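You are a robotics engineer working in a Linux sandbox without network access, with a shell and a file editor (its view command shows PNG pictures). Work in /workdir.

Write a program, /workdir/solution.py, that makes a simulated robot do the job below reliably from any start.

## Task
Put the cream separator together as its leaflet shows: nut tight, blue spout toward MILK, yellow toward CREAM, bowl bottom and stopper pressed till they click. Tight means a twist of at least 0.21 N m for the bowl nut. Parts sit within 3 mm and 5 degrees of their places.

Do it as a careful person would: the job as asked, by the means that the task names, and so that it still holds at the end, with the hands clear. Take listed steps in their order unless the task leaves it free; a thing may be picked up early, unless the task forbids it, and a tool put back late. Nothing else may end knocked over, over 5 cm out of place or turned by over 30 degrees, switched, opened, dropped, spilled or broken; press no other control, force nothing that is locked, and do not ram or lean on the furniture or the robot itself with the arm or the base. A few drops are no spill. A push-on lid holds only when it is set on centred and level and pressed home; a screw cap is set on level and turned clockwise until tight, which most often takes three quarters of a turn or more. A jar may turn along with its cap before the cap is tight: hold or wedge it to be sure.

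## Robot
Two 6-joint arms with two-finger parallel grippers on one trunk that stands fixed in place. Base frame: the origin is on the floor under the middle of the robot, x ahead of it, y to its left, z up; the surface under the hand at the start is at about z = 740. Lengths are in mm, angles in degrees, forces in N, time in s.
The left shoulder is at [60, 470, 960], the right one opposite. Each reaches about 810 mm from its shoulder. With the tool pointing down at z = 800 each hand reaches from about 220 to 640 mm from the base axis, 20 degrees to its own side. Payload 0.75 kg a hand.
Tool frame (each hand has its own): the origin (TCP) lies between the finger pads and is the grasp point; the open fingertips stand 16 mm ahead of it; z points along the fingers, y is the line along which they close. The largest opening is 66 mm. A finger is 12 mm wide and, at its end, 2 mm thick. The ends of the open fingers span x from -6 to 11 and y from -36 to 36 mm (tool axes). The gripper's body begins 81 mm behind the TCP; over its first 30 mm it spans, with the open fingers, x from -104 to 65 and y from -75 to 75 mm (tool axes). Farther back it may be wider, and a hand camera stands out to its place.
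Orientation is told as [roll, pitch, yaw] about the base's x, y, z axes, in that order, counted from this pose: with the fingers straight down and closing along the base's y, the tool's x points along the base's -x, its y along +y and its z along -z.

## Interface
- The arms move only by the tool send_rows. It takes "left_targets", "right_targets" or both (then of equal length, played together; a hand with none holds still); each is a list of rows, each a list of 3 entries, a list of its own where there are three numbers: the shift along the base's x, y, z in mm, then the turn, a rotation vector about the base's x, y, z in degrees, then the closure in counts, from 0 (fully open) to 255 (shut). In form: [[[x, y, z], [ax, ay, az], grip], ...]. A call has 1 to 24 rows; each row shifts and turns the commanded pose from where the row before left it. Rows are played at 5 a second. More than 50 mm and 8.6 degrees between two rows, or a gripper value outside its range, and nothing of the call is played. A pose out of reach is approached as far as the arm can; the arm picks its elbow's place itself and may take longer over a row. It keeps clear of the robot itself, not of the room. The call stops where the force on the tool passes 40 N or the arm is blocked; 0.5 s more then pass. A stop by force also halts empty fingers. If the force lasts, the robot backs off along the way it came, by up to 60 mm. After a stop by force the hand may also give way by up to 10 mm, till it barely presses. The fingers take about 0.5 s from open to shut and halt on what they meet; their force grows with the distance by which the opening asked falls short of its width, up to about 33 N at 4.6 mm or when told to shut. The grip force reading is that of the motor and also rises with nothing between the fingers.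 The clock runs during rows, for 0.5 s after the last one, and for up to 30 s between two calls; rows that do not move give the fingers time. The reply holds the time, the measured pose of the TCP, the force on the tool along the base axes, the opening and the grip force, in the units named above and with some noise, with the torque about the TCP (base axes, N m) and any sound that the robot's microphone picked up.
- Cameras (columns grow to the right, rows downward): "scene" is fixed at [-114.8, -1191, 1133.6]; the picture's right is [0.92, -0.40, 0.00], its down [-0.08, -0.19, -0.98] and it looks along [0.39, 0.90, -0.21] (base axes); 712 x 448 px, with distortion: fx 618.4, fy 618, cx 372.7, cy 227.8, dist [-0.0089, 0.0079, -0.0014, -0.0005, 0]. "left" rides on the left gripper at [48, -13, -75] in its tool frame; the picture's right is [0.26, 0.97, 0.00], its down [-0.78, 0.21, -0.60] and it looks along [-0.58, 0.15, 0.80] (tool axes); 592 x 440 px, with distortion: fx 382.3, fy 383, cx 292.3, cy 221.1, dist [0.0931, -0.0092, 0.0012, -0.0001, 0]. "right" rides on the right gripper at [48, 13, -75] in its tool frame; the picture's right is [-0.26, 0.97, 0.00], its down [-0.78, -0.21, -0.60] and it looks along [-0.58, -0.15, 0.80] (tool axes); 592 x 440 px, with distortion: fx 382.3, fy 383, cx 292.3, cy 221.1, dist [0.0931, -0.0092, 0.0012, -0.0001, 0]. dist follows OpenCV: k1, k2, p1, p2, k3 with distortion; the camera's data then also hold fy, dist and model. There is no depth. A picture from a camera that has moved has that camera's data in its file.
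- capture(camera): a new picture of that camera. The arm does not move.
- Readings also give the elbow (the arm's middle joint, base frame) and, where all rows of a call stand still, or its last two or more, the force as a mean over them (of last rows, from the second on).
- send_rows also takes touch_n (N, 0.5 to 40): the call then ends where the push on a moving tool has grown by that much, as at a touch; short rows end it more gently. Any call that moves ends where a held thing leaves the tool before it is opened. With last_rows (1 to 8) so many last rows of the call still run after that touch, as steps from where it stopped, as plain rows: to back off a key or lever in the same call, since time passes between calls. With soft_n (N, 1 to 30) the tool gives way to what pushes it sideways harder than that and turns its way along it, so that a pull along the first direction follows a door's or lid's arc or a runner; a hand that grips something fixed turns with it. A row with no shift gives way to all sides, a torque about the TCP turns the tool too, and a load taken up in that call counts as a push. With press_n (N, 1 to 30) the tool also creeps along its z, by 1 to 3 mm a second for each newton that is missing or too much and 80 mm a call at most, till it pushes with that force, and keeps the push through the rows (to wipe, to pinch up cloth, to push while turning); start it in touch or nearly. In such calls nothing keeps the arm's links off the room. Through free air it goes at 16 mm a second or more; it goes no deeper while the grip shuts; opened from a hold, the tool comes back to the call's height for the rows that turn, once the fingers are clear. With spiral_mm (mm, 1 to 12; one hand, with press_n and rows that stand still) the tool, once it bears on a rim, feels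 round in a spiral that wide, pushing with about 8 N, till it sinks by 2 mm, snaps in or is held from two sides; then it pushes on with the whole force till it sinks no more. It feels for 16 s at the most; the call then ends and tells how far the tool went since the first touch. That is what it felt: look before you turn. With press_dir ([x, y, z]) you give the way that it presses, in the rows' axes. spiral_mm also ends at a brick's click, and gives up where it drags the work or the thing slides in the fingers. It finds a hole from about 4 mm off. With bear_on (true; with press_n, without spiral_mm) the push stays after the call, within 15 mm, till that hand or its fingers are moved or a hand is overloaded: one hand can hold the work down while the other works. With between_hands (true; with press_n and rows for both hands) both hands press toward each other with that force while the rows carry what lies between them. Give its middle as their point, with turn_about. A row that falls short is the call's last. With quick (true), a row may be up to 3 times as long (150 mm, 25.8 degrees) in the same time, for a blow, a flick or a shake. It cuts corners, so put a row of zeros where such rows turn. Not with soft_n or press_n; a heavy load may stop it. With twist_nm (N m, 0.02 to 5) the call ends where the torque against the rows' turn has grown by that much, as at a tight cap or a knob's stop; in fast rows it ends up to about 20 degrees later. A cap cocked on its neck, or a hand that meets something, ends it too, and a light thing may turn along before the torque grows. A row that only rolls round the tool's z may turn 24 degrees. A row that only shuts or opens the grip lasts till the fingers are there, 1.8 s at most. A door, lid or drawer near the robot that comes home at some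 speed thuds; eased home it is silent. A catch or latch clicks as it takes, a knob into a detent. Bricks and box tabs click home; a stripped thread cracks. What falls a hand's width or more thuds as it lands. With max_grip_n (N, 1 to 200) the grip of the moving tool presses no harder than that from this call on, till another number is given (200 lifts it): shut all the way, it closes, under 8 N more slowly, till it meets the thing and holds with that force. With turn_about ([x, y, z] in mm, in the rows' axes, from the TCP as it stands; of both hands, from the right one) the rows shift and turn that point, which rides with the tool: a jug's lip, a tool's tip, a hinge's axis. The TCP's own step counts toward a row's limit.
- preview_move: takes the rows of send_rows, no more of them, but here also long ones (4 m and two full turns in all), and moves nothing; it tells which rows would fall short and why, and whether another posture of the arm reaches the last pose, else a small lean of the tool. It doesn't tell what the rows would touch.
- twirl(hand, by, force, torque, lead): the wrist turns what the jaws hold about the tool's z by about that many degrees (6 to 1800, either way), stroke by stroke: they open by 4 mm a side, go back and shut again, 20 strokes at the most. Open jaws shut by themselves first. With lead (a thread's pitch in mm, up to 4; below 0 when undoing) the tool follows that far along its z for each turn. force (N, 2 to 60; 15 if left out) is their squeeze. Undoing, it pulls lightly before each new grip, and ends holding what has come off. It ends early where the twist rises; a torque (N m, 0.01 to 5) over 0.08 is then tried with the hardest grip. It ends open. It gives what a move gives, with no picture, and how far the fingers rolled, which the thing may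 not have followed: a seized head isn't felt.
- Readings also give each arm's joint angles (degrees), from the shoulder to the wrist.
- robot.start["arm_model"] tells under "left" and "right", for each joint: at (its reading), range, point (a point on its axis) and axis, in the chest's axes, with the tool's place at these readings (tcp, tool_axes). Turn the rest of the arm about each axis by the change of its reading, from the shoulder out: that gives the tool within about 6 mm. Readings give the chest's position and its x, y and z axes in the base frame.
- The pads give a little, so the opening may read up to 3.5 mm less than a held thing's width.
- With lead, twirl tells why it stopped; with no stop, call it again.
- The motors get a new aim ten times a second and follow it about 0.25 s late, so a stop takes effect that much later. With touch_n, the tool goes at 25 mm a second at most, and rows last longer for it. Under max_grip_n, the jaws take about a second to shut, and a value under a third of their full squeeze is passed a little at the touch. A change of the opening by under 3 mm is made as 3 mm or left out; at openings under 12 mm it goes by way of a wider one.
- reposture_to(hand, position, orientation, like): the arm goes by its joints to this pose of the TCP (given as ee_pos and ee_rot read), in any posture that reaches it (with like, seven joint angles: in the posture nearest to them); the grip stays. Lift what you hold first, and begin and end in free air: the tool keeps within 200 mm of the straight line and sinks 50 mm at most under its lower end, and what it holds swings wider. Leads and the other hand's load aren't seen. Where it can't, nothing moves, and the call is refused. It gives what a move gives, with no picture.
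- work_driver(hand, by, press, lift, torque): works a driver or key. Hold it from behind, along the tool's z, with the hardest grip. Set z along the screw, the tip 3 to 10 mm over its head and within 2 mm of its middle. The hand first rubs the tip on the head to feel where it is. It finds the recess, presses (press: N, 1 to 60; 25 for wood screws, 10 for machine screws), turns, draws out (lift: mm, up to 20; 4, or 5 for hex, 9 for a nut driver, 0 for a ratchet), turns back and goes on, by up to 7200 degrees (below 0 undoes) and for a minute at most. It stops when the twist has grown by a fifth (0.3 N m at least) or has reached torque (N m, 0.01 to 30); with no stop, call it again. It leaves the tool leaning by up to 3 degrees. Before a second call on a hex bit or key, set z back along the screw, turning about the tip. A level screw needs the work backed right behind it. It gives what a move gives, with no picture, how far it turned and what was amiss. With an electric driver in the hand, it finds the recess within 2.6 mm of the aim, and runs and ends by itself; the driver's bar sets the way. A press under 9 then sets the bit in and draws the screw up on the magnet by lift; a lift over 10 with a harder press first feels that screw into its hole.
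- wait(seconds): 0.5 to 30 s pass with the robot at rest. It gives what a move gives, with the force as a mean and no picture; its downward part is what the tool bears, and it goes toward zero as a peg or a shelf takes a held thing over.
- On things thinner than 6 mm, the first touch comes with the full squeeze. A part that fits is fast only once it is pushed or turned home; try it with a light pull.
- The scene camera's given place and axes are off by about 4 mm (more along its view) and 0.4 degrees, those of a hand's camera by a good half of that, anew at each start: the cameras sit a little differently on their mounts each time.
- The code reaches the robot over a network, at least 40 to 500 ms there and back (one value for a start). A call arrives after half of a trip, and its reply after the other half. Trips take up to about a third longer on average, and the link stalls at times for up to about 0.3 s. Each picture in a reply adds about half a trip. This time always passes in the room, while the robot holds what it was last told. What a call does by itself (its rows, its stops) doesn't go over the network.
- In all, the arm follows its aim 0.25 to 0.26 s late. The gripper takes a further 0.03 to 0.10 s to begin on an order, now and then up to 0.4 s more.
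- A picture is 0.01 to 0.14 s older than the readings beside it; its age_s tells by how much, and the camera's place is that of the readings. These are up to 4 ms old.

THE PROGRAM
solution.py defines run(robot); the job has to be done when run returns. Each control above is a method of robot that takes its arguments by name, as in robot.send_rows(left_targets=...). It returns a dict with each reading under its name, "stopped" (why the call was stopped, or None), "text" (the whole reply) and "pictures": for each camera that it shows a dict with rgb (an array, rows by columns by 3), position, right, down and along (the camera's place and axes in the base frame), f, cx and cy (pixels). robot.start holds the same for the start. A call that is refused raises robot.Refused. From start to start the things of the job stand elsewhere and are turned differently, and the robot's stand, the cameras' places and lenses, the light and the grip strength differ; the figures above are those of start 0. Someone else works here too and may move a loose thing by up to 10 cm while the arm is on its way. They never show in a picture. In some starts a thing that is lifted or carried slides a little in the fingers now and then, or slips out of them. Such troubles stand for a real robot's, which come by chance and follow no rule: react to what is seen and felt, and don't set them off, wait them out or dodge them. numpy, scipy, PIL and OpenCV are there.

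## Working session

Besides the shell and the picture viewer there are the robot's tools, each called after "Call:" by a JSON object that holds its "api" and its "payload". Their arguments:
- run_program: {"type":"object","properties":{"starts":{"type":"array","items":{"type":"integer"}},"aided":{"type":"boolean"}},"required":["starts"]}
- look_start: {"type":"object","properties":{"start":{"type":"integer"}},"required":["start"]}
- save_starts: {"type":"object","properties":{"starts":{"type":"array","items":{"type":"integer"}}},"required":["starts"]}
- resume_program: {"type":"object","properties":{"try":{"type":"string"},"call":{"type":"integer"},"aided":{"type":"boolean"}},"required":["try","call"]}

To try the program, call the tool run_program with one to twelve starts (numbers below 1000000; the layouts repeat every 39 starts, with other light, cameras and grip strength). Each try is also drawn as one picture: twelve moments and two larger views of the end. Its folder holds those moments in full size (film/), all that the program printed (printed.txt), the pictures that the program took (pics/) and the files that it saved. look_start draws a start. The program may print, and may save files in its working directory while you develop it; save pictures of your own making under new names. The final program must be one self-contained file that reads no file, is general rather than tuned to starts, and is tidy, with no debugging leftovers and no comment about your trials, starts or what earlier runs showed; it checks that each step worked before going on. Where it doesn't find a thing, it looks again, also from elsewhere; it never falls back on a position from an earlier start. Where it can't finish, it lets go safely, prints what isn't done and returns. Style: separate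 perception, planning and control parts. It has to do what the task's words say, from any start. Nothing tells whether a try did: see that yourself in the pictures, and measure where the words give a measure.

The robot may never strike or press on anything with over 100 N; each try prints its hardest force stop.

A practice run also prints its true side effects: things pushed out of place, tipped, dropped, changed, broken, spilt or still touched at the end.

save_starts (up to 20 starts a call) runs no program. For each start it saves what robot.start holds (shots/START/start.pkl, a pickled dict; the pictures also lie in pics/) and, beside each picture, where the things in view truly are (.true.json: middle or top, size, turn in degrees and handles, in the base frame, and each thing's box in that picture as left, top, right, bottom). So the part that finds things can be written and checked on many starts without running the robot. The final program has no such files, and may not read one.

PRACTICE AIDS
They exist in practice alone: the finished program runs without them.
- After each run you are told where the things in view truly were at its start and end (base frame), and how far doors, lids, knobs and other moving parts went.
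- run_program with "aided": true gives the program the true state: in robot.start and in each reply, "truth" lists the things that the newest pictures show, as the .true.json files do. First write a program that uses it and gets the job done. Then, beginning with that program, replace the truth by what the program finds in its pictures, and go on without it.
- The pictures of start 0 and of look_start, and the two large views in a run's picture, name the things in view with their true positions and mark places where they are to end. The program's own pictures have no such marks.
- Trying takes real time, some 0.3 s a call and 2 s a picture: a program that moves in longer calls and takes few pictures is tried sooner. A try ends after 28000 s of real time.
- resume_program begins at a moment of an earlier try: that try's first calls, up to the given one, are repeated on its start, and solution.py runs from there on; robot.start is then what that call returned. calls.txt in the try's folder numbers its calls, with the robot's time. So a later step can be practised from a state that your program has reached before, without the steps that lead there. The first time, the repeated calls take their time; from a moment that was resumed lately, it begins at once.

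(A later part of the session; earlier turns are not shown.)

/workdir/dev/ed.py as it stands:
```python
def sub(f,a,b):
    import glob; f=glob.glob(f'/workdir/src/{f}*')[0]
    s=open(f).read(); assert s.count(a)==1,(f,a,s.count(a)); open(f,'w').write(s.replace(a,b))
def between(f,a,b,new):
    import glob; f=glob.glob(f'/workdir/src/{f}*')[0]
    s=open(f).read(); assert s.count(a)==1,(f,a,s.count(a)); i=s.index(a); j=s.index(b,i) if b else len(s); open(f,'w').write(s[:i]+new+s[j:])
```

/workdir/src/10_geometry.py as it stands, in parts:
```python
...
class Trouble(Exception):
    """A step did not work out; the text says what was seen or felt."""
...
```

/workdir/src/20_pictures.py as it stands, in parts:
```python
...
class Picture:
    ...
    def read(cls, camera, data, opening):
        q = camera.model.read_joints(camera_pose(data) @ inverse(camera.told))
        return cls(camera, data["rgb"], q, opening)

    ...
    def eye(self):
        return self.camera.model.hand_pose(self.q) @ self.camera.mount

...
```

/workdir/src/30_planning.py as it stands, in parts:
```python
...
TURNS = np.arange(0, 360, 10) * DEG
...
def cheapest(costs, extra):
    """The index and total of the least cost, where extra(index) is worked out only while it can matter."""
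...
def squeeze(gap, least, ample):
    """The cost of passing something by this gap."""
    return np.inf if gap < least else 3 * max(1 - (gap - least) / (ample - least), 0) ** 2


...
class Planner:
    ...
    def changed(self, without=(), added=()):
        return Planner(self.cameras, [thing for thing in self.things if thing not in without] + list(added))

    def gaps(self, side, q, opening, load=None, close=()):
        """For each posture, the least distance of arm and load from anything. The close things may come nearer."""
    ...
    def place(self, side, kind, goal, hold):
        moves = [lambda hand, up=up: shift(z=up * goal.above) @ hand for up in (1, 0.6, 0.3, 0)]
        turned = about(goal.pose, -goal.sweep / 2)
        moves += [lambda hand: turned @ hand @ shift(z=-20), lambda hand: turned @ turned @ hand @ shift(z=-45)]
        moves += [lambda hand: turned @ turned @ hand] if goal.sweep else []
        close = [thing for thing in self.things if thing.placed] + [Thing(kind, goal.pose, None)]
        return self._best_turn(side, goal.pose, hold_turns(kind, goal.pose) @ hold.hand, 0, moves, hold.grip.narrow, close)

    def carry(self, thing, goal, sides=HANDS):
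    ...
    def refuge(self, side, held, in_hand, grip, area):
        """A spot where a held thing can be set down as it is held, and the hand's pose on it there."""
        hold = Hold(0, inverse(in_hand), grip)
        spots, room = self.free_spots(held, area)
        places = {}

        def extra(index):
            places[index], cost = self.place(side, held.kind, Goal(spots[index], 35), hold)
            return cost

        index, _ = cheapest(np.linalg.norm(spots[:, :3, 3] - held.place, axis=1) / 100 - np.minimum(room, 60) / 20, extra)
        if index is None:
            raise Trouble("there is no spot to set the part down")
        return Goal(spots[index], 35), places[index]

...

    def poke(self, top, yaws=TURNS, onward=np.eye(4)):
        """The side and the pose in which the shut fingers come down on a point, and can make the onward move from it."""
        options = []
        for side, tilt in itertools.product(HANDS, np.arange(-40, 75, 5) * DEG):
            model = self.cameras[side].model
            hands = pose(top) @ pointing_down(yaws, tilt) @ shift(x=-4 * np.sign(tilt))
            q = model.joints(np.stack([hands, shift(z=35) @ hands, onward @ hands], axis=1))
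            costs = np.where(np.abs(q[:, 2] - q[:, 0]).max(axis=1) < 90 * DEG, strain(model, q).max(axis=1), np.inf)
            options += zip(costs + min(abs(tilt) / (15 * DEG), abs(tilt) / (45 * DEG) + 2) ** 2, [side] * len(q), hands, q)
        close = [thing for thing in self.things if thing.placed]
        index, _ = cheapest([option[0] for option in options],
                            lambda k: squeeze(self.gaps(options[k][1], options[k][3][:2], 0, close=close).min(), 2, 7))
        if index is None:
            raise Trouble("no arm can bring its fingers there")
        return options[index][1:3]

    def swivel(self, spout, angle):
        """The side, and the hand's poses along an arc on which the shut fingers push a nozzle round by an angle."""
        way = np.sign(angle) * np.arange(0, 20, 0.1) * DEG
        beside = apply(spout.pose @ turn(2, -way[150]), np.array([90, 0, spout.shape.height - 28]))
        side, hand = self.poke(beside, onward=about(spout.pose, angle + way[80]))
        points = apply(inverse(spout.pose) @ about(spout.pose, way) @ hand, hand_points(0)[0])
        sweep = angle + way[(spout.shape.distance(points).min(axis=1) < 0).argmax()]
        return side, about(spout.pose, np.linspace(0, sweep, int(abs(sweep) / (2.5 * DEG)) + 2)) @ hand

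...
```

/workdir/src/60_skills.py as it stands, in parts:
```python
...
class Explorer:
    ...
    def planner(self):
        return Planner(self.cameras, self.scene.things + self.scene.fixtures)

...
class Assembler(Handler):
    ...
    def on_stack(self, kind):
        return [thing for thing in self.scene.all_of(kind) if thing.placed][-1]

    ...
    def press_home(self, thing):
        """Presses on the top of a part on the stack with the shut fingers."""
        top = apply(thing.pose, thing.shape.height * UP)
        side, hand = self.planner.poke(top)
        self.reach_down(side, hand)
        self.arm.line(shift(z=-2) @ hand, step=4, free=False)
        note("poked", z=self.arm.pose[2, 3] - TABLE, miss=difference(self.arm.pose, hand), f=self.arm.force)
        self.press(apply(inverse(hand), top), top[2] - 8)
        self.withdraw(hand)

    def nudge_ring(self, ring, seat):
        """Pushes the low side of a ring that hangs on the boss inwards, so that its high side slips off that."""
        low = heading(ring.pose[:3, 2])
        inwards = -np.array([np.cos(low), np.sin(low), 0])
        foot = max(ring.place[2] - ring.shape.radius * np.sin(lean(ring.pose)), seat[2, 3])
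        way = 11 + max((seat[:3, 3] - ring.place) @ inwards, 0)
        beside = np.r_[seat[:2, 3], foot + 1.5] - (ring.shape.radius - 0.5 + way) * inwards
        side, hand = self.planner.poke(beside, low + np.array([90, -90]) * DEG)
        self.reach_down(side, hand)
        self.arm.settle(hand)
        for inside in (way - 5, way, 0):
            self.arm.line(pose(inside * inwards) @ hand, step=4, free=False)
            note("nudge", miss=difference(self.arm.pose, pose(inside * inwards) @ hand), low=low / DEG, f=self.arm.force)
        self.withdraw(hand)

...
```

```bash
cd /workdir; cat src/25_scene.py
```

```text
# ======================================================================================
# Perception: finding the parts, and the arms' errors with them
# ======================================================================================

@dataclass(frozen=True)
class Kind:
    """How a thing is known: by its clearest circles, and by the colour along one more; each is (radius, height)."""
    count: int
    circles: tuple
    paint: tuple
    colour: object = lambda r, g, b: True
    support: float = 0.55


KINDS = {
    "base": Kind(1, ((48, 66), (50.1, 57.9), (55.9, 57.9), (11.9, 68.9)), (53, 58), lambda r, g, b: b < r),
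    "bottom": Kind(1, ((35.8, 19), (37.7, 16), (43, 8), (43, 0)), (25, 19), lambda r, g, b: g > 0.7 * r),
    "ring": Kind(1, ((38.3, 9.3), (43.4, 9.3)), (41, 4.9), lambda r, g, b: g < 0.6 * r),
    "disc": Kind(4, ((32.9, 0), (13.5, 22), (10.4, 22)), (26, 6.3)),
    "hood": Kind(1, ((41.9, 33.9), (18, 65), (10.6, 65)), (31, 43.5), lambda r, g, b: g > 0.65 * r),
    "nut": Kind(1, ((15.8, 14), (6.1, 14)), (11, 14), lambda r, g, b: b < 0.66 * r, support=0.5),
    "blue": Kind(1, ((45.8, 65), (49.1, 65), (54.9, 58)), (52.5, 58), lambda r, g, b: b > 0.95 * r),
    "yellow": Kind(1, ((45.8, 53), (49.1, 53), (54.9, 46)), (52.5, 46), lambda r, g, b: b < 0.8 * g and g > 0.65 * r),
    "chamber": Kind(1, ((55, 12.9), (27.1, 39), (25.4, 39)), (42, 13), lambda r, g, b: b > 0.45 * r),
    "float": Kind(1, ((22, 9.7), (22, 0), (5.9, 24)), (15, 9.8), lambda r, g, b: g < 0.62 * r),
    "can": Kind(1, ((64.9, 78), (62.4, 78)), (25, 16)),
    "holder": Kind(1, ((24, 22), (6.6, 22)), (15, 22), lambda r, g, b: g > 0.58 * r),
    "stopper": Kind(1, (), (9.3, 78), lambda r, g, b: r < 130, support=0.46),
}

ALL_ROUND = np.arange(0, 360, 0.25) * DEG
KNOB = 78.0
STOPPER_RESTS = ((9.5, 91.3), (17.0, 84.5))
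LYING_STOPPER = Shape(edges=[[(x0 - KNOB, side * r0, 0), (x1 - KNOB, side * r1, 0)] for side in (-1, 1)
                             for r0, x0, r1, x1 in ((9.2, 87, 9.2, 68), (4, 66, 4, 21), (6, 14, 6, 4), (0, 88, 8, 88))])


def circle_points(radius, z, count=24):
    angles = np.linspace(0, 2 * np.pi, count, endpoint=False)
    return np.c_[radius * np.cos(angles), radius * np.sin(angles), np.full(count, z)]


def axis_difference(a, b):
    """The twist that nudges b's origin and axis onto a's."""
    return np.concatenate([a[..., :3, 3] - b[..., :3, 3], np.cross(b[..., :3, 2], a[..., :3, 2])], axis=-1)


class Thing:
    """A thing at one place, with what is known of that place beforehand and the sightings of it there."""

    def __init__(self, kind, at, doubt):
        self.kind, self.shape = kind, SHAPES[kind]
        self.pose, self.anchor, self.doubt = at, at, doubt
        self.sightings = []
        self.votes = np.zeros(len(ALL_ROUND))
        self.placed = False

    @classmethod
    def on_table(cls, kind, at):
        if kind == "stopper":
            level = aimed(at, unit(at[:3, 2] * [1, 1, 0]))
            return cls(kind, pose(np.r_[at[:2, 3], TABLE + 10], level), spread(50, 3, 5, 20))
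        upright = pose(np.r_[at[:2, 3], TABLE + (4.5 if kind == "ring" else 0)], aimed(at, UP))
        return cls(kind, upright, spread(50, 5, 1) if kind == "ring" else spread(50, 0.1, 0.05))

    @property
    def place(self):
        return self.pose[:3, 3]

    @property
    def evidence(self):
        return np.inf if self.placed else sum((seen.support - 0.4) * seen.share for seen in self.sightings)

    @property
    def paleness(self):
        """Blue over red: low for brass, high for steel."""
        ratios = [seen.colour[2] / seen.colour[0] for seen in self.sightings if seen.colour is not None]
        return np.median(ratios or [1.0])

    def shown_in(self, picture):
        return any(seen.q is picture.q for seen in self.sightings)

    def orient(self, picture, others):
        """Turns the thing about its axis to where its boxes fit the pictures so far best."""
        self.votes += np.maximum(picture.turn_scores(self.shape, pose(self.place), ALL_ROUND, others), 0) ** 2
        self.pose = pose(self.place, turn(2, ALL_ROUND[self.votes.argmax()]))


def stopper_guesses(picture, plan):
    """Poses of a lying stopper whose knob would be one of the dark, colourless spots."""
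    red, _, blue = cv2.split(cv2.GaussianBlur(picture.rgb, (0, 0), 1.5))
    dull = np.clip((190 - red - 2 * np.abs(red - blue)) / 70, 0, 1) * np.clip(6 * blue / (red + 1) - 1.6, 0, 1)
    dull = plan.at_height(sample(dull * picture.usable, plan.pixels), 12)
    spot, around = (cv2.GaussianBlur(dull, (0, 0), size / plan.cell) for size in (4, 14))
    points, directions = LYING_STOPPER.contour(np.zeros(3), 4)
    tries = twist_grid(steps(6, 1.5), steps(6, 1.5), about_z=np.arange(0, 360, 2.5) * DEG)
    for place in plan.peaks(spot - around, 0.15, 4):
        poses = nudged(pose(np.r_[place, TABLE + 12]), tries)
        scores = picture.agreement(points, directions, poses)
        scores += 0.6 * sample(spot, (poses[:, :2, 3] - plan.corner) / plan.cell)
        for height, tilt in STOPPER_RESTS if scores.max() > 0.45 else ():
            knob = poses[scores.argmax()]
            knob = nudged(knob, np.r_[(knob[:3, 3] - plan.eye) * (12 - height) / plan.height, 0, 0, 0])
            yield from knob @ turn(2, steps(6, 3) * DEG) @ turn(1, tilt * DEG) @ shift(z=-KNOB)


def detect(picture, kinds, rough, known=()):
    """The things of these kinds that stand on the table in the picture, as (kind, sighting).

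    With rough, the camera's pose is still some millimetres and degrees off.
    """
    plan, found = Plan(picture), []
    for kind in kinds:
        looks, shape = KINDS[kind], SHAPES[kind]
        if kind == "stopper":
            guesses, doubt, tries = stopper_guesses(picture, plan), spread(5, 8, 3, 5) if rough else spread(5, 1.5, 1.5, 5), None
        else:
            score = np.mean([plan.circle(*circle) for circle in looks.circles], axis=0)
            guesses = [Thing.on_table(kind, pose(np.r_[place, 0])).pose
                       for place in plan.peaks(score, 0.17, looks.count + 2)]
            doubt = spread(5, 8, 3) if rough else spread(5, 5 if kind == "ring" else 1.5, 0.7)
        for guess in guesses:
            if kind != "stopper":
                ray = (guess[:3, 3] - plan.eye) / -plan.height
                tries = twist_grid(*[steps(1.5, 1.5)] * 2, steps(12 if rough else 4.5 * (kind == "ring"), 1.5))
                tries[:, :2] += tries[:, 2:3] * ray[:2]
            seen = picture.fit(shape, guess, doubt, tries, known, boxes=False)
            if seen is not None and seen.support > looks.support:
                seen.colour = picture.colour(apply(seen.pose, circle_points(*looks.paint)))
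                if seen.colour is not None and looks.colour(*seen.colour):
                    found.append((kind, seen))
    accepted, standing = [], list(known)
    for kind, seen in sorted(found, key=lambda f: -f[1].support - 0.002 * SHAPES[f[0]].radius):
        points, _, share = picture.contour(SHAPES[kind], seen.pose, 6, standing, boxes=False)
        points = apply(seen.pose, points)
        if share > 0.4 and all(np.percentile(other.shape.distance(apply(inverse(other.pose), points)), 10) > 0
                               for other in standing):
            accepted.append((kind, seen))
            standing.append(Thing(kind, seen.pose, None))
    return accepted


def ink_blueness(base, middle, pictures):
    """Above 0 for a blue word about this heading on the base's wall, below for a brown one, 0 if none is seen."""
    angles, heights = np.meshgrid(middle + steps(16, 0.25) * DEG, np.arange(19, 25.5, 0.25))
    word = base.place + np.dstack([50.1 * np.cos(angles), 50.1 * np.sin(angles), heights])
    outwards = np.array([np.cos(middle), np.sin(middle), 0])
    for picture in sorted(pictures, key=lambda p: -unit(p.eye[:3, 3] - word[0, 64]) @ outwards):
        if (unit(picture.eye[:3, 3] - word[0, 64]) @ outwards > 0.3
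                and picture.shows(word[::5, ::8].reshape(-1, 3), [base]).mean() > 0.9):
            tones = np.log(sample(picture.rgb, picture.pixels(word)) + 5)
            red, _, blue = cv2.split(tones - cv2.blur(tones, (31, 1)))
            if np.median(tones[..., 1] - tones[..., 0]) > -0.45 and red.std() > 0.05:
                return 1 - (red * blue).sum() / (red * red).sum()
    return 0.0


def milk_heading(base, pictures):
    """The way that the label's blue word, MILK, points: square to the line of the tabs. None if it isn't seen."""
    line = heading(base.pose[:3, 0])
    for front in (line, line + np.pi):
        inks = [ink_blueness(base, front + side * 26 * DEG, pictures) for side in (1, -1)]
        note("inks", front=front / DEG, inks=inks)
        if abs(inks[0] - inks[1]) > 0.35:
            return front + np.sign(inks[0] - inks[1]) * np.pi / 2
    return None


def find_held(picture, held):
    """Sights a part in the hand near its last pose there, or where it may have slid or swung to between the pads."""
    hand = picture.camera.model.hand_pose(picture.q)
    pads = hand @ shift(z=-6)
    slides = nudged(np.eye(4), np.vstack([twist_grid(steps(8, 1), 0, np.arange(-4, 11), 0, steps(24, 1.5) * DEG),
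                                          twist_grid(0, 0, np.arange(-2, 7), steps(14, 1) * DEG, steps(9, 1.5) * DEG)]))
    poses = pads @ slides @ inverse(pads) @ held.pose
    points, directions, _ = picture.contour(held.shape, held.pose, 12, (), boxes=False)
    guesses = held.pose, poses[picture.agreement(points, directions, poses).argmax()]
    found = [picture.fit(held.shape, guess, spread(3, 3, 4, 0.01), twist_grid(*[steps(reach, 0.75)] * 3), boxes=False)
             for guess, reach in zip(guesses, (3, 1.5))]
    scores = [0 if seen is None else seen.support - doubt for seen, doubt in zip(found, (0, 0.03))]
    seen = found[np.argmax(scores)]
    note("held", scores=np.array(scores), moved=seen and axis_difference(seen.pose, held.pose), draw=(picture, [(held.shape, seen.pose)] if seen else []))
    if max(scores) < 0.36:
        return None
    if held.shape.boxes and (turned := picture.turned_to_fit(held.shape, seen.pose)) is not None:
        note("held nozzle", off=difference(turned, held.pose))
        seen.relative = inverse(picture.eye) @ turned
    return seen


def find_near(picture, thing, others, reach, rise):
    """A part as the picture shows it at its seat, or up to reach beside and rise above that; or None."""
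    beside = [steps(reach, 0.75)] * 2
    if thing.kind == "stopper":
        fits = [(spread(2, 3, 2), twist_grid(*beside, (0, 3), *[steps(4, 0.8) * DEG] * 2), 0)]
    else:
        fits = [(spread(2, 0.3, 0.2), twist_grid(*beside), 0),
                (spread(2, 3, 2), twist_grid(*beside, np.arange(-1.5, rise, 0.75)), 0.03)]
    if thing.kind == "ring":
        fits.append((spread(2, 2, 3), twist_grid(*[steps(6, 1)] * 2, (3, 5, 7), *[steps(9, 3) * DEG] * 2), 0.03))
    best, least = None, 0.4
    for doubt, tries, handicap in fits:
        seen = picture.fit(thing.shape, thing.pose, doubt, tries, others, boxes=False)
        note("near", support=seen and seen.support, share=seen and seen.share, off=seen and axis_difference(seen.pose, thing.pose))
        if seen is not None and seen.support - handicap > least and seen.pose[2, 3] > thing.place[2] - 3.5:
            best, least = seen, seen.support - handicap
    if best is None or (thing.kind == "ring" and best.share < 0.45):
        return None
    colour = picture.colour(apply(best.pose, circle_points(*KINDS[thing.kind].paint)), others)
    if colour is not None and not KINDS[thing.kind].colour(*colour):
        return None
    at = picture.turned_to_fit(thing.shape, best.pose) if thing.shape.boxes else best.pose
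    return None if at is None else Thing(thing.kind, at, None)


def find_in_stack(pictures, thing, others):
    """The pose of a part with play as pictures of the whole stack show it, or None."""
    fits = [picture.fit(thing.shape, thing.pose, spread(2, 0.3, 0.2), twist_grid(*[steps(4.5, 0.75)] * 2), others,
                        boxes=False) for picture in pictures]
    note("stack", kind=thing.kind, s=[seen and (round(seen.support, 2), round(seen.share, 2), (seen.pose - thing.pose)[:3, 3].round(1)) for seen in fits])
    places = [seen.pose[:2, 3] for seen in fits if seen is not None and seen.support > 0.42]
    if not places:
        return None
    at = pose(np.r_[np.mean(places, axis=0), thing.place[2]], thing.pose)
    facing = max(pictures, key=lambda picture: picture.eye[:3, 3] @ at[:3, 0])
    return facing.turned_to_fit(thing.shape, at, 50 * DEG) if thing.shape.boxes else at


def find_leaflet(base, pictures):
    """The leaflet that stands behind the base, by its foot and its slanting sides."""
    at = pose(base.place + [200, 0, 0])
    for edges, tries in (([[(0, -170, 1), (0, 170, 1)]], twist_grid(steps(70, 2), about_z=steps(12, 0.5) * DEG)),
                         ([[(0, y, 1), (80, y, 158)] for y in (-210, 210)], twist_grid(y=steps(90, 2)))):
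        poses = nudged(at, tries)
        contour = Shape(edges=edges).contour(np.zeros(3), 8)
        at = poses[sum(np.maximum(picture.agreement(*contour, poses), 0) ** 2 for picture in pictures).argmax()]
    return Thing("leaflet", at, None)


class Scene:
    """What stands where. Every sighting also serves to work out the arms' errors.

    Former things no longer stand where they were sighted. Odds tell, over the table, where to look for a missing one.
    """

    FLOOR = np.diag(spread(0.2, 0.3, 0.25, 0.25) ** 2)
    GRID = twist_grid(np.arange(230, 760, 25), np.arange(-720, 460, 25), TABLE + 5)[:, :3]

    def __init__(self, cameras):
        self.cameras = cameras
        self.things = []
        self.former = []
        self.fixtures = []
        self.in_hand = None
        self.odds = np.ones(len(self.GRID))

    def all_of(self, kind):
        return [thing for thing in self.things if thing.kind == kind]

    def loose(self, kind):
        return [thing for thing in self.all_of(kind) if not thing.placed]

    def remove(self, thing):
        if thing in self.things:
            self.things.remove(thing)
            self.former.append(thing)

    def add_loose(self, thing):
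        thing.anchor, thing.doubt = thing.pose, spread(3, 3, 5)
        self.things.append(thing)

    def suspect(self, place):
        """Something has gone astray near this place."""
        distance = np.linalg.norm((self.GRID - place)[:, :2], axis=1)
        self.odds += 4 * np.exp(-(distance / 110) ** 2) + 0.5 * np.exp(-distance / 200)

    def likeliest_spot(self):
        """Among or near the known things, but not under one of them."""
        outline = self.outline()
        odds = self.odds * [np.exp(min(cv2.pointPolygonTest(outline, p[:2], True) + 30, 0) / 25) for p in self.GRID]
        for thing in self.things + self.fixtures:
            local = apply(inverse(thing.pose), self.GRID)
            covered = np.linalg.norm(local[:, :2], axis=1) < thing.shape.girth + 10
            odds[(covered & (thing.kind != "stopper")) | (thing.shape.distance(local) < 10)] = 0
        distance = np.linalg.norm(self.GRID[:, None] - self.GRID, axis=2)
        return self.GRID[(np.exp(-(distance / 45) ** 2) @ odds).argmax()]

    def outline(self):
        """The hull of all places where things have stood."""
        return cv2.convexHull(np.array([thing.place[:2] for thing in self.things + self.former], np.float32))

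    def rule_out(self, spot):
        self.odds *= 1 - 0.7 * np.exp(-(np.linalg.norm(self.GRID - spot, axis=1) / 60) ** 2)

    def _expected(self, kind):
        return KINDS[kind].count - (kind == self.in_hand)

    def missing(self):
        return [kind for kind in KINDS if len(self.all_of(kind)) < self._expected(kind)]

    def _keep_best(self):
        self.things = [thing for kind in KINDS
                       for thing in sorted(self.all_of(kind), key=lambda t: -t.evidence)[:self._expected(kind)]]

    def _take_in(self, picture, kinds, rough=False):
        """Adds the things of these kinds that the picture shows."""
        known = [thing for thing in self.things if thing.placed or thing.kind not in kinds]
        for kind, seen in detect(picture, kinds, rough, known):
            reach = 10 if not rough else 45 if KINDS[kind].count > 1 else 90
            near = [thing for thing in self.loose(kind) if np.linalg.norm((thing.place - seen.pose[:3, 3])[:2]) < reach]
            if not near:
                near.append(Thing.on_table(kind, seen.pose))
                self.things += near
            if not near[0].shown_in(picture):
                near[0].sightings.append(seen)

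    def _sight(self, picture, thing, held):
        """Fits a thing near where it is thought to be; None where it is out of view."""
        middle = apply(inverse(picture.eye) @ thing.pose, np.array([0, 0, thing.shape.height / 2]))
        if not (40 < middle[2] < 450 and np.hypot(*middle[:2]) < middle[2] + thing.shape.radius):
            return None
        others = [other for other in [*self.things, *held] if other is not thing
                  and np.linalg.norm(other.place - thing.place) < 350]
        seen = picture.fit(thing.shape, thing.pose, spread(3, 2, 1, 3), twist_grid(*[steps(3, 0.75)] * 2), others,
                           boxes=False)
        if seen is not None:
            seen.colour = picture.colour(apply(seen.pose, circle_points(*KINDS[thing.kind].paint)), others)
        return seen

    def _note_view(self, picture):
        """Takes from a picture which way nozzles and tabs point, and which parts of the table have been seen."""
        for thing in self.things:
            if thing.shape.boxes and thing.shown_in(picture):
                thing.orient(picture, [other for other in self.things if other is not thing
                                       and np.linalg.norm(other.place - thing.place) < 200])
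        near = np.linalg.norm(self.GRID - picture.eye[:3, 3], axis=1) < 480
        seen = picture.shows(self.GRID[near], self.things)
        around = np.mean([picture.shows(self.GRID[near] + off) for off in circle_points(40, 10, 8)], axis=0)
        self.odds[near] *= 1 - 0.85 * seen * around ** 4

    def survey(self, pictures):
        """Finds all things anew: first roughly, then with the arms' errors known from that."""
        for rough in (True, True, False):
            self.things, self.former = [], []
            for picture in pictures:
                self._take_in(picture, KINDS, rough)
            self._keep_best()
            self.adjust(12)
        for picture in pictures:
            self._note_view(picture)

    def update(self, picture, held=()):
        """Sights the known things, drops those that should show in the picture but don't, and adds missing ones."""
        for thing in [thing for thing in self.things if thing.sightings or not thing.placed]:
            seen = self._sight(picture, thing, held)
            if seen is not None and seen.share > 0.15 and seen.support > KINDS[thing.kind].support - 0.11:
                thing.sightings.append(seen)
            elif seen is not None and seen.share > 0.6 and seen.support < 0.33 and not thing.placed:
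                note("gone", kind=thing.kind, s=seen.support, share=seen.share, draw=(picture, [(thing.shape, thing.pose)]))
                self.remove(thing)
                self.suspect(thing.place)
        if self.missing():
            self._take_in(picture, self.missing())
            self._keep_best()
        self.adjust()
        self._note_view(picture)

    def renew(self, thing):
        """The thing, moved to its last sighting if the earlier ones don't agree with that."""
        seen = thing.sightings[-1]
        if np.linalg.norm(axis_difference(seen.pose, thing.pose) * [1, 1, 0, 40, 40, 0]) < 2:
            return thing
        moved = Thing(thing.kind, aimed(pose(seen.pose[:3, 3], thing.pose), seen.pose[:3, 2]), thing.doubt)
        moved.anchor, moved.sightings, moved.votes = thing.anchor, [thing.sightings.pop()], thing.votes
        self.remove(thing)
        self.things.append(moved)
        self.adjust()
        return moved

    def adjust(self, rounds=4):
        """Fits the arms' errors and the things' poses to all sightings."""
        things = [thing for thing in self.things + self.former if thing.sightings]
        size = len(ArmModel.SPREAD)
        first = size * len(self.cameras)
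        prior = 1 / np.concatenate([ArmModel.SPREAD] * len(self.cameras) + [t.doubt for t in things]) ** 2
        for done in range(rounds):
            normal = np.diag(prior)
            pull = -prior * np.concatenate([camera.model.errors for camera in self.cameras]
                                           + [axis_difference(t.pose, t.anchor) for t in things])
            for n, camera in enumerate(self.cameras):
                pairs = [(k, seen) for k, thing in enumerate(things) for seen in thing.sightings
                         if seen.camera is camera]
                if not pairs:
                    continue
                q = np.array([seen.q for _, seen in pairs])
                poses = camera.model.hand_pose(q) @ np.array([seen.in_hand for _, seen in pairs])
                twists = camera.model.error_twists(q)
                twists[..., :3] += np.cross(twists[..., 3:], poses[:, None, :3, 3])
                for (k, seen), at, twist in zip(pairs, poses, twists):
                    miss = axis_difference(at, things[k].pose)
                    weight = seen.weight @ np.linalg.inv(3 * np.eye(6) + self.FLOOR @ seen.weight)
                    weight = weight / (1 + miss @ weight @ miss / (12 * 3.0 ** max(rounds - 5 - done, 0)))
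                    rows = np.c_[twist.T, -np.eye(6)]
                    columns = np.r_[n * size:(n + 1) * size, first + 6 * k:first + 6 * k + 6]
                    normal[np.ix_(columns, columns)] += rows.T @ weight @ rows
                    pull[columns] -= rows.T @ weight @ miss
            step = np.linalg.solve(normal, pull)
            for camera, change in zip(self.cameras, step[:first].reshape(-1, size)):
                camera.model.errors += change
            for thing, change in zip(things, step[first:].reshape(-1, 6)):
                axis = thing.pose[:3, 2]
                thing.pose = nudged(thing.pose, np.r_[change[:3], change[3:] - (change[3:] @ axis) * axis])
```

```bash
cd /workdir; cat src/20_pictures.py; cat dev/harness.py; cat dev/e15.py dev/e13.py dev/full.py; cat dev/t58.py; cat dev/lib.py
```

```text
# ======================================================================================
# Perception: one picture
# ======================================================================================

def camera_pose(data):
    return pose(data["position"], orthonormal(np.array([data["right"], data["down"], data["along"]]).T))


def sample(image, pixels):
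    """The image's values at places between its pixels."""
    flat = np.nan_to_num(pixels.reshape(-1, 2)).astype(np.float32)
    sheet = np.resize(flat, (len(flat) // 1024 + 1, 1024, 2))
    values = cv2.remap(image, sheet, None, cv2.INTER_LINEAR, borderMode=cv2.BORDER_CONSTANT)
    return values.reshape(-1, *image.shape[2:])[:len(flat)].reshape(*pixels.shape[:-1], *image.shape[2:])


def grain(tone, usable, blur):
    """Per pixel: how clear an edge is there, up to 1, times the cosine and sine of twice its normal's angle."""
    dx, dy = cv2.Sobel(tone, -1, 1, 0) / 8, cv2.Sobel(tone, -1, 0, 1) / 8
    tensor = np.dstack([(dx * dx - dy * dy).sum(2), 2 * (dx * dy).sum(2)])
    tensor *= (usable / (np.linalg.norm(tensor, axis=2) + 25))[..., None]
    return cv2.GaussianBlur(tensor, (0, 0), blur)


class Camera:
    """A hand camera: its lens, its place as the robot tells it, and its true place in the hand frame."""

    def __init__(self, model, data, tool):
        self.model = model
        self.focal, self.centre = np.array([data["f"], data["fy"]]), np.array([data["cx"], data["cy"]])
        self.distortion = data["dist"]
        self.told = inverse(tool) @ camera_pose(data)
        self.mount = inverse(FINGERTIPS) @ self.told

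    def pixels(self, points):
        """Where points of the camera's frame show in the picture."""
        k1, k2, p1, p2, _ = self.distortion
        depth = np.maximum(points[..., 2], 1.0)
        x, y = points[..., 0] / depth, points[..., 1] / depth
        r = np.minimum(x * x + y * y, 3)
        k = 1 + k1 * r + k2 * r * r
        return np.stack([x * k + 2 * p1 * x * y + p2 * (r + 2 * x * x),
                         y * k + 2 * p2 * x * y + p1 * (r + 2 * y * y)], axis=-1) * self.focal + self.centre

    def find_mount(self, pictures):
        """Sets the camera's place by the fingers, in the mean of pictures that were taken with one opening."""
        mean = Picture(self, np.mean([p.rgb for p in pictures], axis=0), pictures[0].q, None)
        hand, fingers = self.model.hand_pose(mean.q), finger_shape(pictures[0].opening)
        found = mean.fit(fingers, hand, spread(3, 3, 0.3, 0.3), twist_grid(*[steps(13, 1)] * 3))
        if found is None or found.support < 0.5:
            raise Trouble("a hand camera doesn't show its fingers")
        self.mount = inverse(found.relative)


@dataclass
class Sighting:
    """A shape's pose as one picture shows it, with the weight of that along the base frame's axes."""
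    camera: Camera
    q: np.ndarray
    relative: np.ndarray
    weight: np.ndarray
    support: float
    share: float
    colour: np.ndarray = None

    @property
    def in_hand(self):
        return self.camera.mount @ self.relative

    @property
    def pose(self):
        return self.camera.model.hand_pose(self.q) @ self.in_hand


class Picture:
    def __init__(self, camera, rgb, q, opening):
        self.camera, self.rgb, self.q, self.opening = camera, rgb.astype(np.float32), q, opening
        self.tone = cv2.GaussianBlur(16 * np.sqrt(self.rgb + 8), (0, 0), 0.7)

    @classmethod
    def read(cls, camera, data, opening):
        q = camera.model.read_joints(camera_pose(data) @ inverse(camera.told))
        return cls(camera, data["rgb"], q, opening)

    @property
    def eye(self):
        return self.camera.model.hand_pose(self.q) @ self.camera.mount

    @cached_property
    def usable(self):
        """1 where neither the fingers nor the picture's border are."""
        mask = np.ones(self.rgb.shape[:2], np.uint8)
        if self.opening is not None:
            for tip, root in apply(inverse(self.camera.mount), finger_corners(self.opening)):
                corners = np.concatenate([tip + (root - tip) * s for s in np.linspace(0, 1, 12)])
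                pixels = self.camera.pixels(corners[corners[:, 2] > 8])
                cv2.fillConvexPoly(mask, cv2.convexHull(np.rint(pixels).astype(np.int32)), 0)
        return cv2.erode(mask, np.ones((7, 7)), borderValue=0).astype(np.float32)

    @cached_property
    def grain(self):
        return grain(self.tone, self.usable, 1.2)

    def pixels(self, points):
        return self.camera.pixels(apply(inverse(self.eye), points))

    def shows(self, points, others=()):
        """Which points are in the picture and not behind a finger or one of the other things."""
        eye = self.eye[:3, 3]
        seen = sample(self.usable, self.pixels(points)) > 0.5
        for other in others:
            if seen.any():
                local = inverse(other.pose)
                seen[seen] = ~other.shape.hides(apply(local, points[seen]), apply(local, eye))
        return seen

    def _trace(self, points, directions, relative):
        """Pixels and edge normals of a contour, for one or many poses in the camera's frame."""
        pixels = self.camera.pixels(apply(relative, points))
        along = unit(self.camera.pixels(apply(relative, points + 0.2 * directions)) - pixels)
        return pixels, along[..., ::-1] * [1, -1]

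    def agreement(self, points, directions, poses):
        """For each pose, how well the picture's edges run along the contour."""
        if len(poses) > 500:
            return np.concatenate([self.agreement(points, directions, half) for half in np.array_split(poses, 2)])
        pixels, normals = self._trace(points, directions, inverse(self.eye) @ poses)
        field = sample(self.grain, pixels)
        x, y = normals[..., 0], normals[..., 1]
        return (field[..., 0] * (x * x - y * y) + field[..., 1] * 2 * x * y).sum(axis=-1) / max(len(points), 1)

    def _edges(self, pixels, normals, window):
        """The offset along each normal, and the clearness, of the best edge within the window."""
        offsets = np.arange(-window - 1, window + 1.01, 0.5)
        line, along = pixels[:, None] + offsets[:, None] * normals[:, None], normals[:, None, ::-1] * [1, -1]
        left, middle, right = (sample(self.tone, line + k * along) for k in (-1, 0, 1))
        profile = (left + middle + right) / 3
        slope = np.linalg.norm(profile[:, 2:] - profile[:, :-2], axis=2)
        before, here, after = slope[:, :-2], slope[:, 1:-1], slope[:, 2:]
        sideways = np.linalg.norm(right - left, axis=2)[:, 2:-2] / 2
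        clear = ((here >= after) & (here > before)) * here ** 2 / (here ** 2 + 4 * sideways ** 2 + 36)
        best = np.arange(len(pixels)), (clear * np.exp(-2 * (offsets[2:-2] / window) ** 2)).argmax(axis=1)
        peak = 0.25 * (before - after)[best] / np.minimum((before - 2 * here + after)[best], -1e-6)
        return offsets[2:-2][best[1]] + np.clip(peak, -0.5, 0.5), clear[best]

    def contour(self, shape, at, spacing, others=None, **which):
        """The shape's contour with points some pixels apart, and the share of it that the picture shows."""
        eye = apply(inverse(at), self.eye[:3, 3])
        step = spacing * np.linalg.norm(eye - [0, 0, shape.height / 2]) / self.camera.focal[0]
        points, directions = shape.contour(eye, step, **which)
        seen = self.shows(apply(at, points), others or ())
        share = seen.sum() / max(len(seen), 1)
        return (points, directions, share) if others is None else (points[seen], directions[seen], share)

    def fit(self, shape, guess, spread, tries=None, others=(), **which):
        """Lays a shape's contour on the picture's edges, from the best of the tried twists of the guess.

        The spread says how far the truth may be from that. Returns None where too little is in view.
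        """
        if tries is not None:
            points, directions, _ = self.contour(shape, guess, 9, **which)
            poses = nudged(guess, tries)
            guess = poses[self.agreement(points, directions, poses).argmax()]
        at, eye = guess, self.eye
        prior = np.diag(1 / np.square(spread))
        for windows in ((4, 4, 3), (3, 2.5, 2.5)):
            points, directions, share = self.contour(shape, at, 3, others, **which)
            if len(points) < 12:
                return None
            for window in windows:
                relative = inverse(eye) @ at
                pixels, normals = self._trace(points, directions, relative)
                offsets, clear = self._edges(pixels, normals, window)
                seen = apply(relative, points)
                scaled = normals * self.camera.focal / seen[:, 2:]
                push = np.c_[scaled, -(scaled * seen[:, :2]).sum(1) / seen[:, 2]] @ eye[:3, :3].T
                rows = np.c_[push, np.cross(points @ at[:3, :3].T, push)]
                trust = clear / (1 + (offsets / (0.22 * window)) ** 2)
                weight = rows.T @ (trust[:, None] * rows)
                pull = rows.T @ (trust * offsets) - prior @ difference(at, guess)
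                at = nudged(at, np.linalg.solve(weight + prior, pull))
        support = float(np.mean(clear / (1 + (offsets / 0.9) ** 4)))
        return Sighting(self.camera, self.q, inverse(eye) @ at, weight, support, share)

    def turn_scores(self, shape, at, angles, others=()):
        """For each turn of the pose about its axis, how clearly the picture shows the shape's boxes there."""
        scores = []
        for sector in np.array_split(angles, int(np.ptp(angles) / (15 * DEG)) + 1):
            points, directions, _ = self.contour(shape, at @ turn(2, sector.mean()), 3, others, rims=False)
            scores.append(self.agreement(points, directions, at @ turn(2, sector)) * min(len(points) / 30, 1))
        return np.concatenate(scores)

    def turned_to_fit(self, shape, at, reach=20 * DEG):
        """The pose, turned about its axis by up to reach to where the shape's boxes show; None if they don't."""
        angles = steps(reach, 0.25 * DEG)
        scores = self.turn_scores(shape, at, angles)
        return at @ turn(2, angles[scores.argmax()]) if scores.max() > np.median(scores) + 0.22 else None

    def colour(self, points, others=()):
        """The median colour at those of the points that the picture shows, or None."""
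        points = points[self.shows(points, others)]
        return np.median(sample(self.rgb, self.pixels(points)), axis=0) if len(points) > 2 else None


class Plan:
    """A picture redrawn as its camera would see it if it looked straight down: level circles are round in it."""

    SIZE = 448

    def __init__(self, picture):
        eye = picture.eye
        self.eye, self.height = eye[:3, 3], eye[2, 3] - TABLE
        self.cell = self.height / 260
        middle = self.eye[:2] + eye[:2, 2] * self.height / max(-eye[2, 2], 0.5)
        self.corner = middle - self.cell * self.SIZE / 2
        self.cells = np.dstack(np.meshgrid(*[np.arange(self.SIZE)] * 2)).astype(np.float32)
        self.pixels = picture.pixels(np.dstack([self.corner + self.cell * self.cells, np.full([self.SIZE] * 2, TABLE)]))
        field = grain(sample(picture.tone, self.pixels), sample(picture.usable, self.pixels), 0.8)
        across, down = np.meshgrid(*[2 * np.pi * fft.fftfreq(self.SIZE)] * 2)
        self.wave = np.hypot(across, down).astype(np.float32)
        self.spectrum = (fft.fft2(field[..., 0] + 1j * field[..., 1])
                         * np.exp(-2j * np.arctan2(down, across))).astype(np.complex64)

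    def at_height(self, image, z):
        """An image of the plan, sampled where the points at height z above the table's cells show."""
        eye, scale = (self.eye[:2] - self.corner) / self.cell, self.height / (self.height - z)
        return sample(image, eye + (self.cells - eye) * scale)

    def circle(self, radius, z):
        """For each cell: how well the edges run along a circle at that height above it."""
        phase = np.arange(0, 4.5, 0.002) * radius * self.height / (self.height - z) / self.cell
        kernel = special.jv(2, phase).astype(np.float32)[np.rint(self.wave / 0.002).astype(int)]
        return self.at_height(np.ascontiguousarray(-fft.ifft2(self.spectrum * kernel).real), z)

    def peaks(self, score, least, count):
        """The places of a score's highest peaks."""
        rows, columns = np.nonzero((score == cv2.dilate(score, np.ones((15, 15)))) & (score > least))
        best = np.argsort(-score[rows, columns])[:count]
        return self.corner + self.cell * np.c_[columns, rows][best]


import pickle, time, os, traceback
np.set_printoptions(precision=2,suppress=True,linewidth=220)
class DEV: n=0; calls=0; link=None; log=[]; t0=time.time(); quiet=False
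def dev_draw(p,items,s=1):
    im=cv2.resize(p.rgb.astype(np.uint8),None,fx=s,fy=s,interpolation=cv2.INTER_CUBIC)
    for shape,at in items:
        X,_,_=p.contour(shape,at,4,())
        for u,v in (p.pixels(apply(at,X))+.5)*s-.5: cv2.circle(im,(int(round(u)),int(round(v))),0,(0,255,255),-1)
    return im[::-1,::-1]
def note(what,draw=None,**k):
    out=[]
    for a,v in k.items():
        if isinstance(v,np.ndarray) and v.shape==(6,) and not a.startswith('q'): v=v/[1,1,1,DEG,DEG,DEG]
        if isinstance(v,np.ndarray) and a.startswith('q'): v=v/DEG
        out.append(f'{a}={v:.2f}' if isinstance(v,(float,np.floating)) else f'{a}={v}')
    if draw:
        cv2.imwrite(f'n{DEV.calls:04d}_{what.replace(" ","_")}.jpg',dev_draw(*draw)[:,:,::-1])
    line=f'[{DEV.calls}] {what} '+' '.join(out)
    open('notes.txt','a').write(line+'\n')
_call=Link.call
def _logged(self,control,**a):
    r=_call(self,control,**a); DEV.calls+=1
    keep={k:v for k,v in r.items() if k not in('pictures','truth')}
    if control=='capture': keep['pic']=r['pictures'][a['camera']]; keep['state']={k:v for k,v in self.readings.items() if k not in('pictures','truth')}
    pickle.dump((DEV.calls,control,a,keep),open('calls.pkl','ab'))
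    odd={k:v for k,v in r.items() if not k.startswith(('left_','right_','chest','right joints','left joints','stops so far','stopped in')) and k not in('text','time_s','pictures','truth') and v}
    if odd: note('reply',**{k.replace(' ','_'):v for k,v in odd.items()})
    return r
Link.call=_logged
class _P(pickle.Pickler):
    def persistent_id(s,o):
        if isinstance(o,type) and globals().get(o.__name__) is o: return ('g',o.__name__)
        if isinstance(o,Shape):
            for k,v in SHAPES.items():
                if v is o: return ('s',k)
        if isinstance(o,Link): return ('l',)
        if isinstance(o,Picture): return ('p',o.camera.model.shoulder[1]>0,o.rgb.astype(np.uint8),o.q,o.opening)
class _U(pickle.Unpickler):
    def persistent_load(s,i):
        if i[0]=='p':
            p=Picture(None,*i[2:]); s.pics.append((p,'left' if i[1] else 'right')); return p
        return globals()[i[1]] if i[0]=='g' else SHAPES[i[1]] if i[0]=='s' else s.link
def save(w,name):
    _P(open(f'ck_{name}.pkl','wb')).dump((w,DEV.calls)); note('checkpoint '+name,call=DEV.calls,t=time.time()-DEV.t0)
def restore(path,robot=None):
    u=_U(open(path,'rb')); u.link=robot and Link(robot); u.pics=[]
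    w,DEV.calls=u.load()
    for p,h in u.pics: p.camera=w.cameras[h]
    return w

_do=Assembler.do
def _do2(self,step):
    save(self,f'step{STEPS.index(step)}'); note('==== '+step.name); _do(self,step)
Assembler.do=_do2
def go_on(robot,run,k):
    import glob
    w=restore(sorted(glob.glob(f'/workdir/runs/{run}*'))[0]+f'/ck_step{k}.pkl',robot)
    try:
        for step in STEPS[k:]: w.do(step)
    except Trouble as t: print(t)
    w.stand_back()


def at_end(robot, run):
    w=restore(f'/workdir/runs/{run}/ck_step13.pkl',robot)
    for a in w.arms.values():
        a.lose_count(); a.grip=int(round(255*(1-a.opening/66)))
    for t in w.scene.loose('stopper'): w.scene.remove(t)
    w.stack(STEPS[-1]); w.side=open('/workdir/dev/which.txt').read().split()[1]; DEV.calls=1000
    return w
def run(robot):
    w=at_end(robot,open('/workdir/dev/which.txt').read().split()[0])
    save(w,'end')
    try: w.trim()
    except Trouble as t: print(t)
    w.stand_back()
    print(''.join(l for l in open('notes.txt') if '] stack' not in l))


def run(robot): go_on(robot,'019',8)

from lib import *
w=ck('034','end')
for y0,x0 in((0,420),(-150,470),(-300,420),(-300,470)):
  d=shift(x0-w.base.place[0],y0-w.base.place[1])
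  T=[]
  for t in w.scene.things+w.scene.fixtures:
    if t.placed or t.kind=='leaflet':
        u=Thing(t.kind,d@t.pose,None); u.placed=t.placed; T.append(u)
  pl=Planner(w.cameras,T)
  for kind in('blue','yellow'):
    for a in(6,-6,25):
        sp=[t for t in T if t.kind==kind][0]; keep=sp.pose; sp.pose=keep@turn(2,-a*DEG); t0=time.time()
        try:
            side,H=pl.swivel(sp,a*DEG); print(x0,y0,kind,a,side,H[0][:3,2],len(H),pl.gaps(side,w.cameras[side].model.joints(H[:1]),0),round(time.time()-t0,1))
        except Trouble as t: print(x0,y0,kind,a,t)
        sp.pose=keep
  can=[t for t in T if t.kind=='can'][0]; c=pl.carry(can,Goal(can.pose,0)); print('can',c and (c.cost,c.side,c.grip.width))
  base=[t for t in T if t.kind=='base'][0]
  for o in(1,-1):
    v=pl.view({s:w.arms[s].q for s in HANDS},base.place+[0,60*o,150],280,(),unit(np.array([0,o,1.])))
    print('view',o,v[0],(w.cameras[v[0]].model.hand_pose(v[1])@w.cameras[v[0]].mount)[:3,3]-base.place)
import sys,glob,pickle,json,time
sys.path.insert(0,'/workdir/dev')
from sheet import sheet
from prof import NAMES, objects
for f in sorted(glob.glob('/workdir/src/*.py')):
    exec(compile(open(f).read(),f,'exec'))
np.set_printoptions(precision=2,suppress=True,linewidth=220)
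def truth(s):
    T={}
    for f in glob.glob(f'/workdir/shots/{s%39}/pics/*.true.json'):
        for t in json.load(open(f))['things']: T[(t['name'],tuple(t['centre']))]=t
    return list(T.values())
def read_pose(st,h):
    return pose(st[h+'_ee_pos'],Rotation.from_euler('xyz',st[h+'_ee_rot'],degrees=True).as_matrix())@pointing_down()
def load(path):
    L=pickle.load(open(path,'rb')); st=L['start']; cams={}
    for h in HANDS:
        cams[h]=Camera(ArmModel(st['arm_model'][h],np.array(st['chest position'])),st['pictures'][h],read_pose(st,h))
    P=[Picture.read(cams[e['cam']],e['pic'],e['state'][e['cam']+'_opening']) for e in L['log'] if 'pic' in e]
    return L,cams,P
def draw(p,items,s=1,mask=False):
    im=p.rgb.astype(np.uint8)
    if mask: im=im.copy(); im[p.usable==0,2]=120
    im=cv2.resize(im,None,fx=s,fy=s,interpolation=cv2.INTER_CUBIC)
    for it in items:
        shape,at=it[:2]; col=it[2] if len(it)>2 else (0,255,255)
        X,_,_=p.contour(shape,at,4,())
        for u,v in (p.pixels(apply(at,X))+.5)*s-.5: cv2.circle(im,(int(round(u)),int(round(v))),1 if s>2 else 0,col,-1)
    return im[::-1,::-1]
exec(compile(open('/workdir/dev/harness.py').read(),'harness','exec'))
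def note(what,draw=None,**k): os.environ.get("NOTE") and print(what,k)
def calls(run):
    f=open(sorted(glob.glob(f'/workdir/runs/{run}*'))[0]+'/calls.pkl','rb'); out=[]
    while True:
        try: out.append(pickle.load(f))
        except EOFError: return out
def pics(run,w,a=0,b=10**9):
    return {n:Picture.read(w.cameras[x['camera']],k['pic'],k['state'][x['camera']+'_opening']) for n,c,x,k in calls(run) if c=='capture' and a<=n<=b}
def ck(run,name): return restore(sorted(glob.glob(f'/workdir/runs/{run}*'))[0]+f'/ck_{name}.pkl')
```

```bash
cd /workdir; cat dev/ed.py; export OMP_NUM_THREADS=1; python - <<'E'
exec(open('dev/ed.py').read())
sub('30','''    def poke(self, top, yaws=TURNS, onward=np.eye(4)):
        """The side and the pose in which the shut fingers come down on a point, and can make the onward move from it."""''','''    def poke(self, top, close, yaws=TURNS, onward=np.eye(4)):
        """The side and the pose in which the shut fingers come down on a point, and can make the onward move from it."""''')
between('30','''        close = [thing for thing in self.things if thing.placed]
        index, _ = cheapest([option[0] for option in options],
                            lambda k: squeeze(self.gaps(options[k][1], options[k][3][:2]''','''        if index is None:
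            raise Trouble("no arm can bring its fingers''','''        others = self.changed(without=close)

        def extra(index):
            _, side, _, q = options[index]
            return (squeeze(self.gaps(side, q[:2], 0, close=close).min(), 2, 7)
                    + squeeze(others.gaps(side, q, 0).min(), 6, 14))

        index, _ = cheapest([option[0] for option in options], extra)
''')
sub('30','self.poke(beside, onward=','self.poke(beside, [spout], onward=')
sub('60','self.planner.poke(top)','self.planner.poke(top, [self.topmost])')
sub('60','self.planner.poke(beside, low +','self.planner.poke(beside, [self.base, self.on_stack("bottom"), self.topmost], low +')
E
sed -n '/def poke/,/def route/p' src/30_planning.py; cd dev; python t58.py
```

```text
def sub(f,a,b):
    import glob; f=glob.glob(f'/workdir/src/{f}*')[0]
    s=open(f).read(); assert s.count(a)==1,(f,a,s.count(a)); open(f,'w').write(s.replace(a,b))
def between(f,a,b,new):
    import glob; f=glob.glob(f'/workdir/src/{f}*')[0]
    s=open(f).read(); assert s.count(a)==1,(f,a,s.count(a)); i=s.index(a); j=s.index(b,i) if b else len(s); open(f,'w').write(s[:i]+new+s[j:])
    def poke(self, top, close, yaws=TURNS, onward=np.eye(4)):
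        """The side and the pose in which the shut fingers come down on a point, and can make the onward move from it."""
        options = []
        for side, tilt in itertools.product(HANDS, np.arange(-40, 75, 5) * DEG):
            model = self.cameras[side].model
            hands = pose(top) @ pointing_down(yaws, tilt) @ shift(x=-4 * np.sign(tilt))
            q = model.joints(np.stack([hands, shift(z=35) @ hands, onward @ hands], axis=1))
            costs = np.where(np.abs(q[:, 2] - q[:, 0]).max(axis=1) < 90 * DEG, strain(model, q).max(axis=1), np.inf)
            options += zip(costs + min(abs(tilt) / (15 * DEG), abs(tilt) / (45 * DEG) + 2) ** 2, [side] * len(q), hands, q)
        others = self.changed(without=close)

        def extra(index):
            _, side, _, q = options[index]
            return (squeeze(self.gaps(side, q[:2], 0, close=close).min(), 2, 7)
                    + squeeze(others.gaps(side, q, 0).min(), 6, 14))

        index, _ = cheapest([option[0] for option in options], extra)
        if index is None:
            raise Trouble("no arm can bring its fingers there")
        return options[index][1:3]

    def swivel(self, spout, angle):
        """The side, and the hand's poses along an arc on which the shut fingers push a nozzle round by an angle."""
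        way = np.sign(angle) * np.arange(0, 20, 0.1) * DEG
        beside = apply(spout.pose @ turn(2, -way[150]), np.array([90, 0, spout.shape.height - 28]))
        side, hand = self.poke(beside, [spout], onward=about(spout.pose, angle + way[80]))
        points = apply(inverse(spout.pose) @ about(spout.pose, way) @ hand, hand_points(0)[0])
        sweep = angle + way[(spout.shape.distance(points).min(axis=1) < 0).argmax()]
        return side, about(spout.pose, np.linspace(0, sweep, int(abs(sweep) / (2.5 * DEG)) + 2)) @ hand

    def route(self, side, start, end, opening, load=None):
420 0 blue 6 left [-0.25 -0.43 -0.87] 6 [6.56] 1.1
420 0 blue -6 left [ 0.17 -0.47 -0.87] 6 [6.79] 1.3
420 0 blue 25 left [-0.25 -0.43 -0.87] 13 [6.47] 0.7
420 0 yellow 6 right [ 0.17  0.47 -0.87] 6 [7.01] 1.0
420 0 yellow -6 right [-0.17  0.47 -0.87] 6 [7.04] 0.8
420 0 yellow 25 right [ 0.32  0.38 -0.87] 14 [7.07] 0.9
can (np.float64(1.1634039705370525), 'left', 22)
view 1 left [ 37.24 271.23 329.98]
view -1 right [  37.25 -271.23  329.98]
470 -150 blue 6 left [ 0.2  -0.54 -0.82] 4 [1.33] 0.7
470 -150 blue -6 left [ 0.17 -0.47 -0.87] 6 [6.79] 1.0
470 -150 blue 25 no arm can bring its fingers there
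470 -150 yellow 6 right [ 0.17  0.47 -0.87] 6 [7.01] 1.0
470 -150 yellow -6 right [-0.17  0.47 -0.87] 6 [7.04] 0.9
470 -150 yellow 25 right [ 0.25  0.43 -0.87] 13 [7.12] 0.9
can (np.float64(0.0014409929874693965), 'right', 22)
view 1 left [ 37.24 271.23 329.98]
view -1 right [  37.25 -271.23  329.98]
420 -300 blue 6 right [-0.17 -0.47 -0.87] 6 [7.28] 1.1
420 -300 blue -6 right [ 0.17 -0.47 -0.87] 6 [6.79] 1.1
420 -300 blue 25 right [-0.17 -0.47 -0.87] 13 [4.76] 1.2
420 -300 yellow 6 right [ 0.17  0.47 -0.87] 6 [7.01] 1.0
420 -300 yellow -6 right [-0.17  0.47 -0.87] 6 [7.04] 0.9
420 -300 yellow 25 right [ 0.32  0.38 -0.87] 14 [6.93] 0.9
can (np.float64(0.0005278998817047898), 'right', 22)
view 1 left [ 37.25 271.23 329.98]
view -1 right [  37.25 -271.23  329.98]
470 -300 blue 6 right [-0.09 -0.49 -0.87] 6 [6.29] 1.2
470 -300 blue -6 right [ 0.17 -0.47 -0.87] 6 [6.79] 1.1
470 -300 blue 25 right [-0.   -0.57 -0.82] 12 [1.45] 1.2
470 -300 yellow 6 right [ 0.17  0.47 -0.87] 6 [7.01] 1.0
470 -300 yellow -6 right [-0.17  0.47 -0.87] 6 [7.04] 1.0
470 -300 yellow 25 right [ 0.32  0.38 -0.87] 14 [6.93] 1.0
can (np.float64(0.0007986574415170765), 'right', 22)
view 1 left [-107.25  245.76  329.98]
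view -1 right [  37.25 -271.23  329.98]
```

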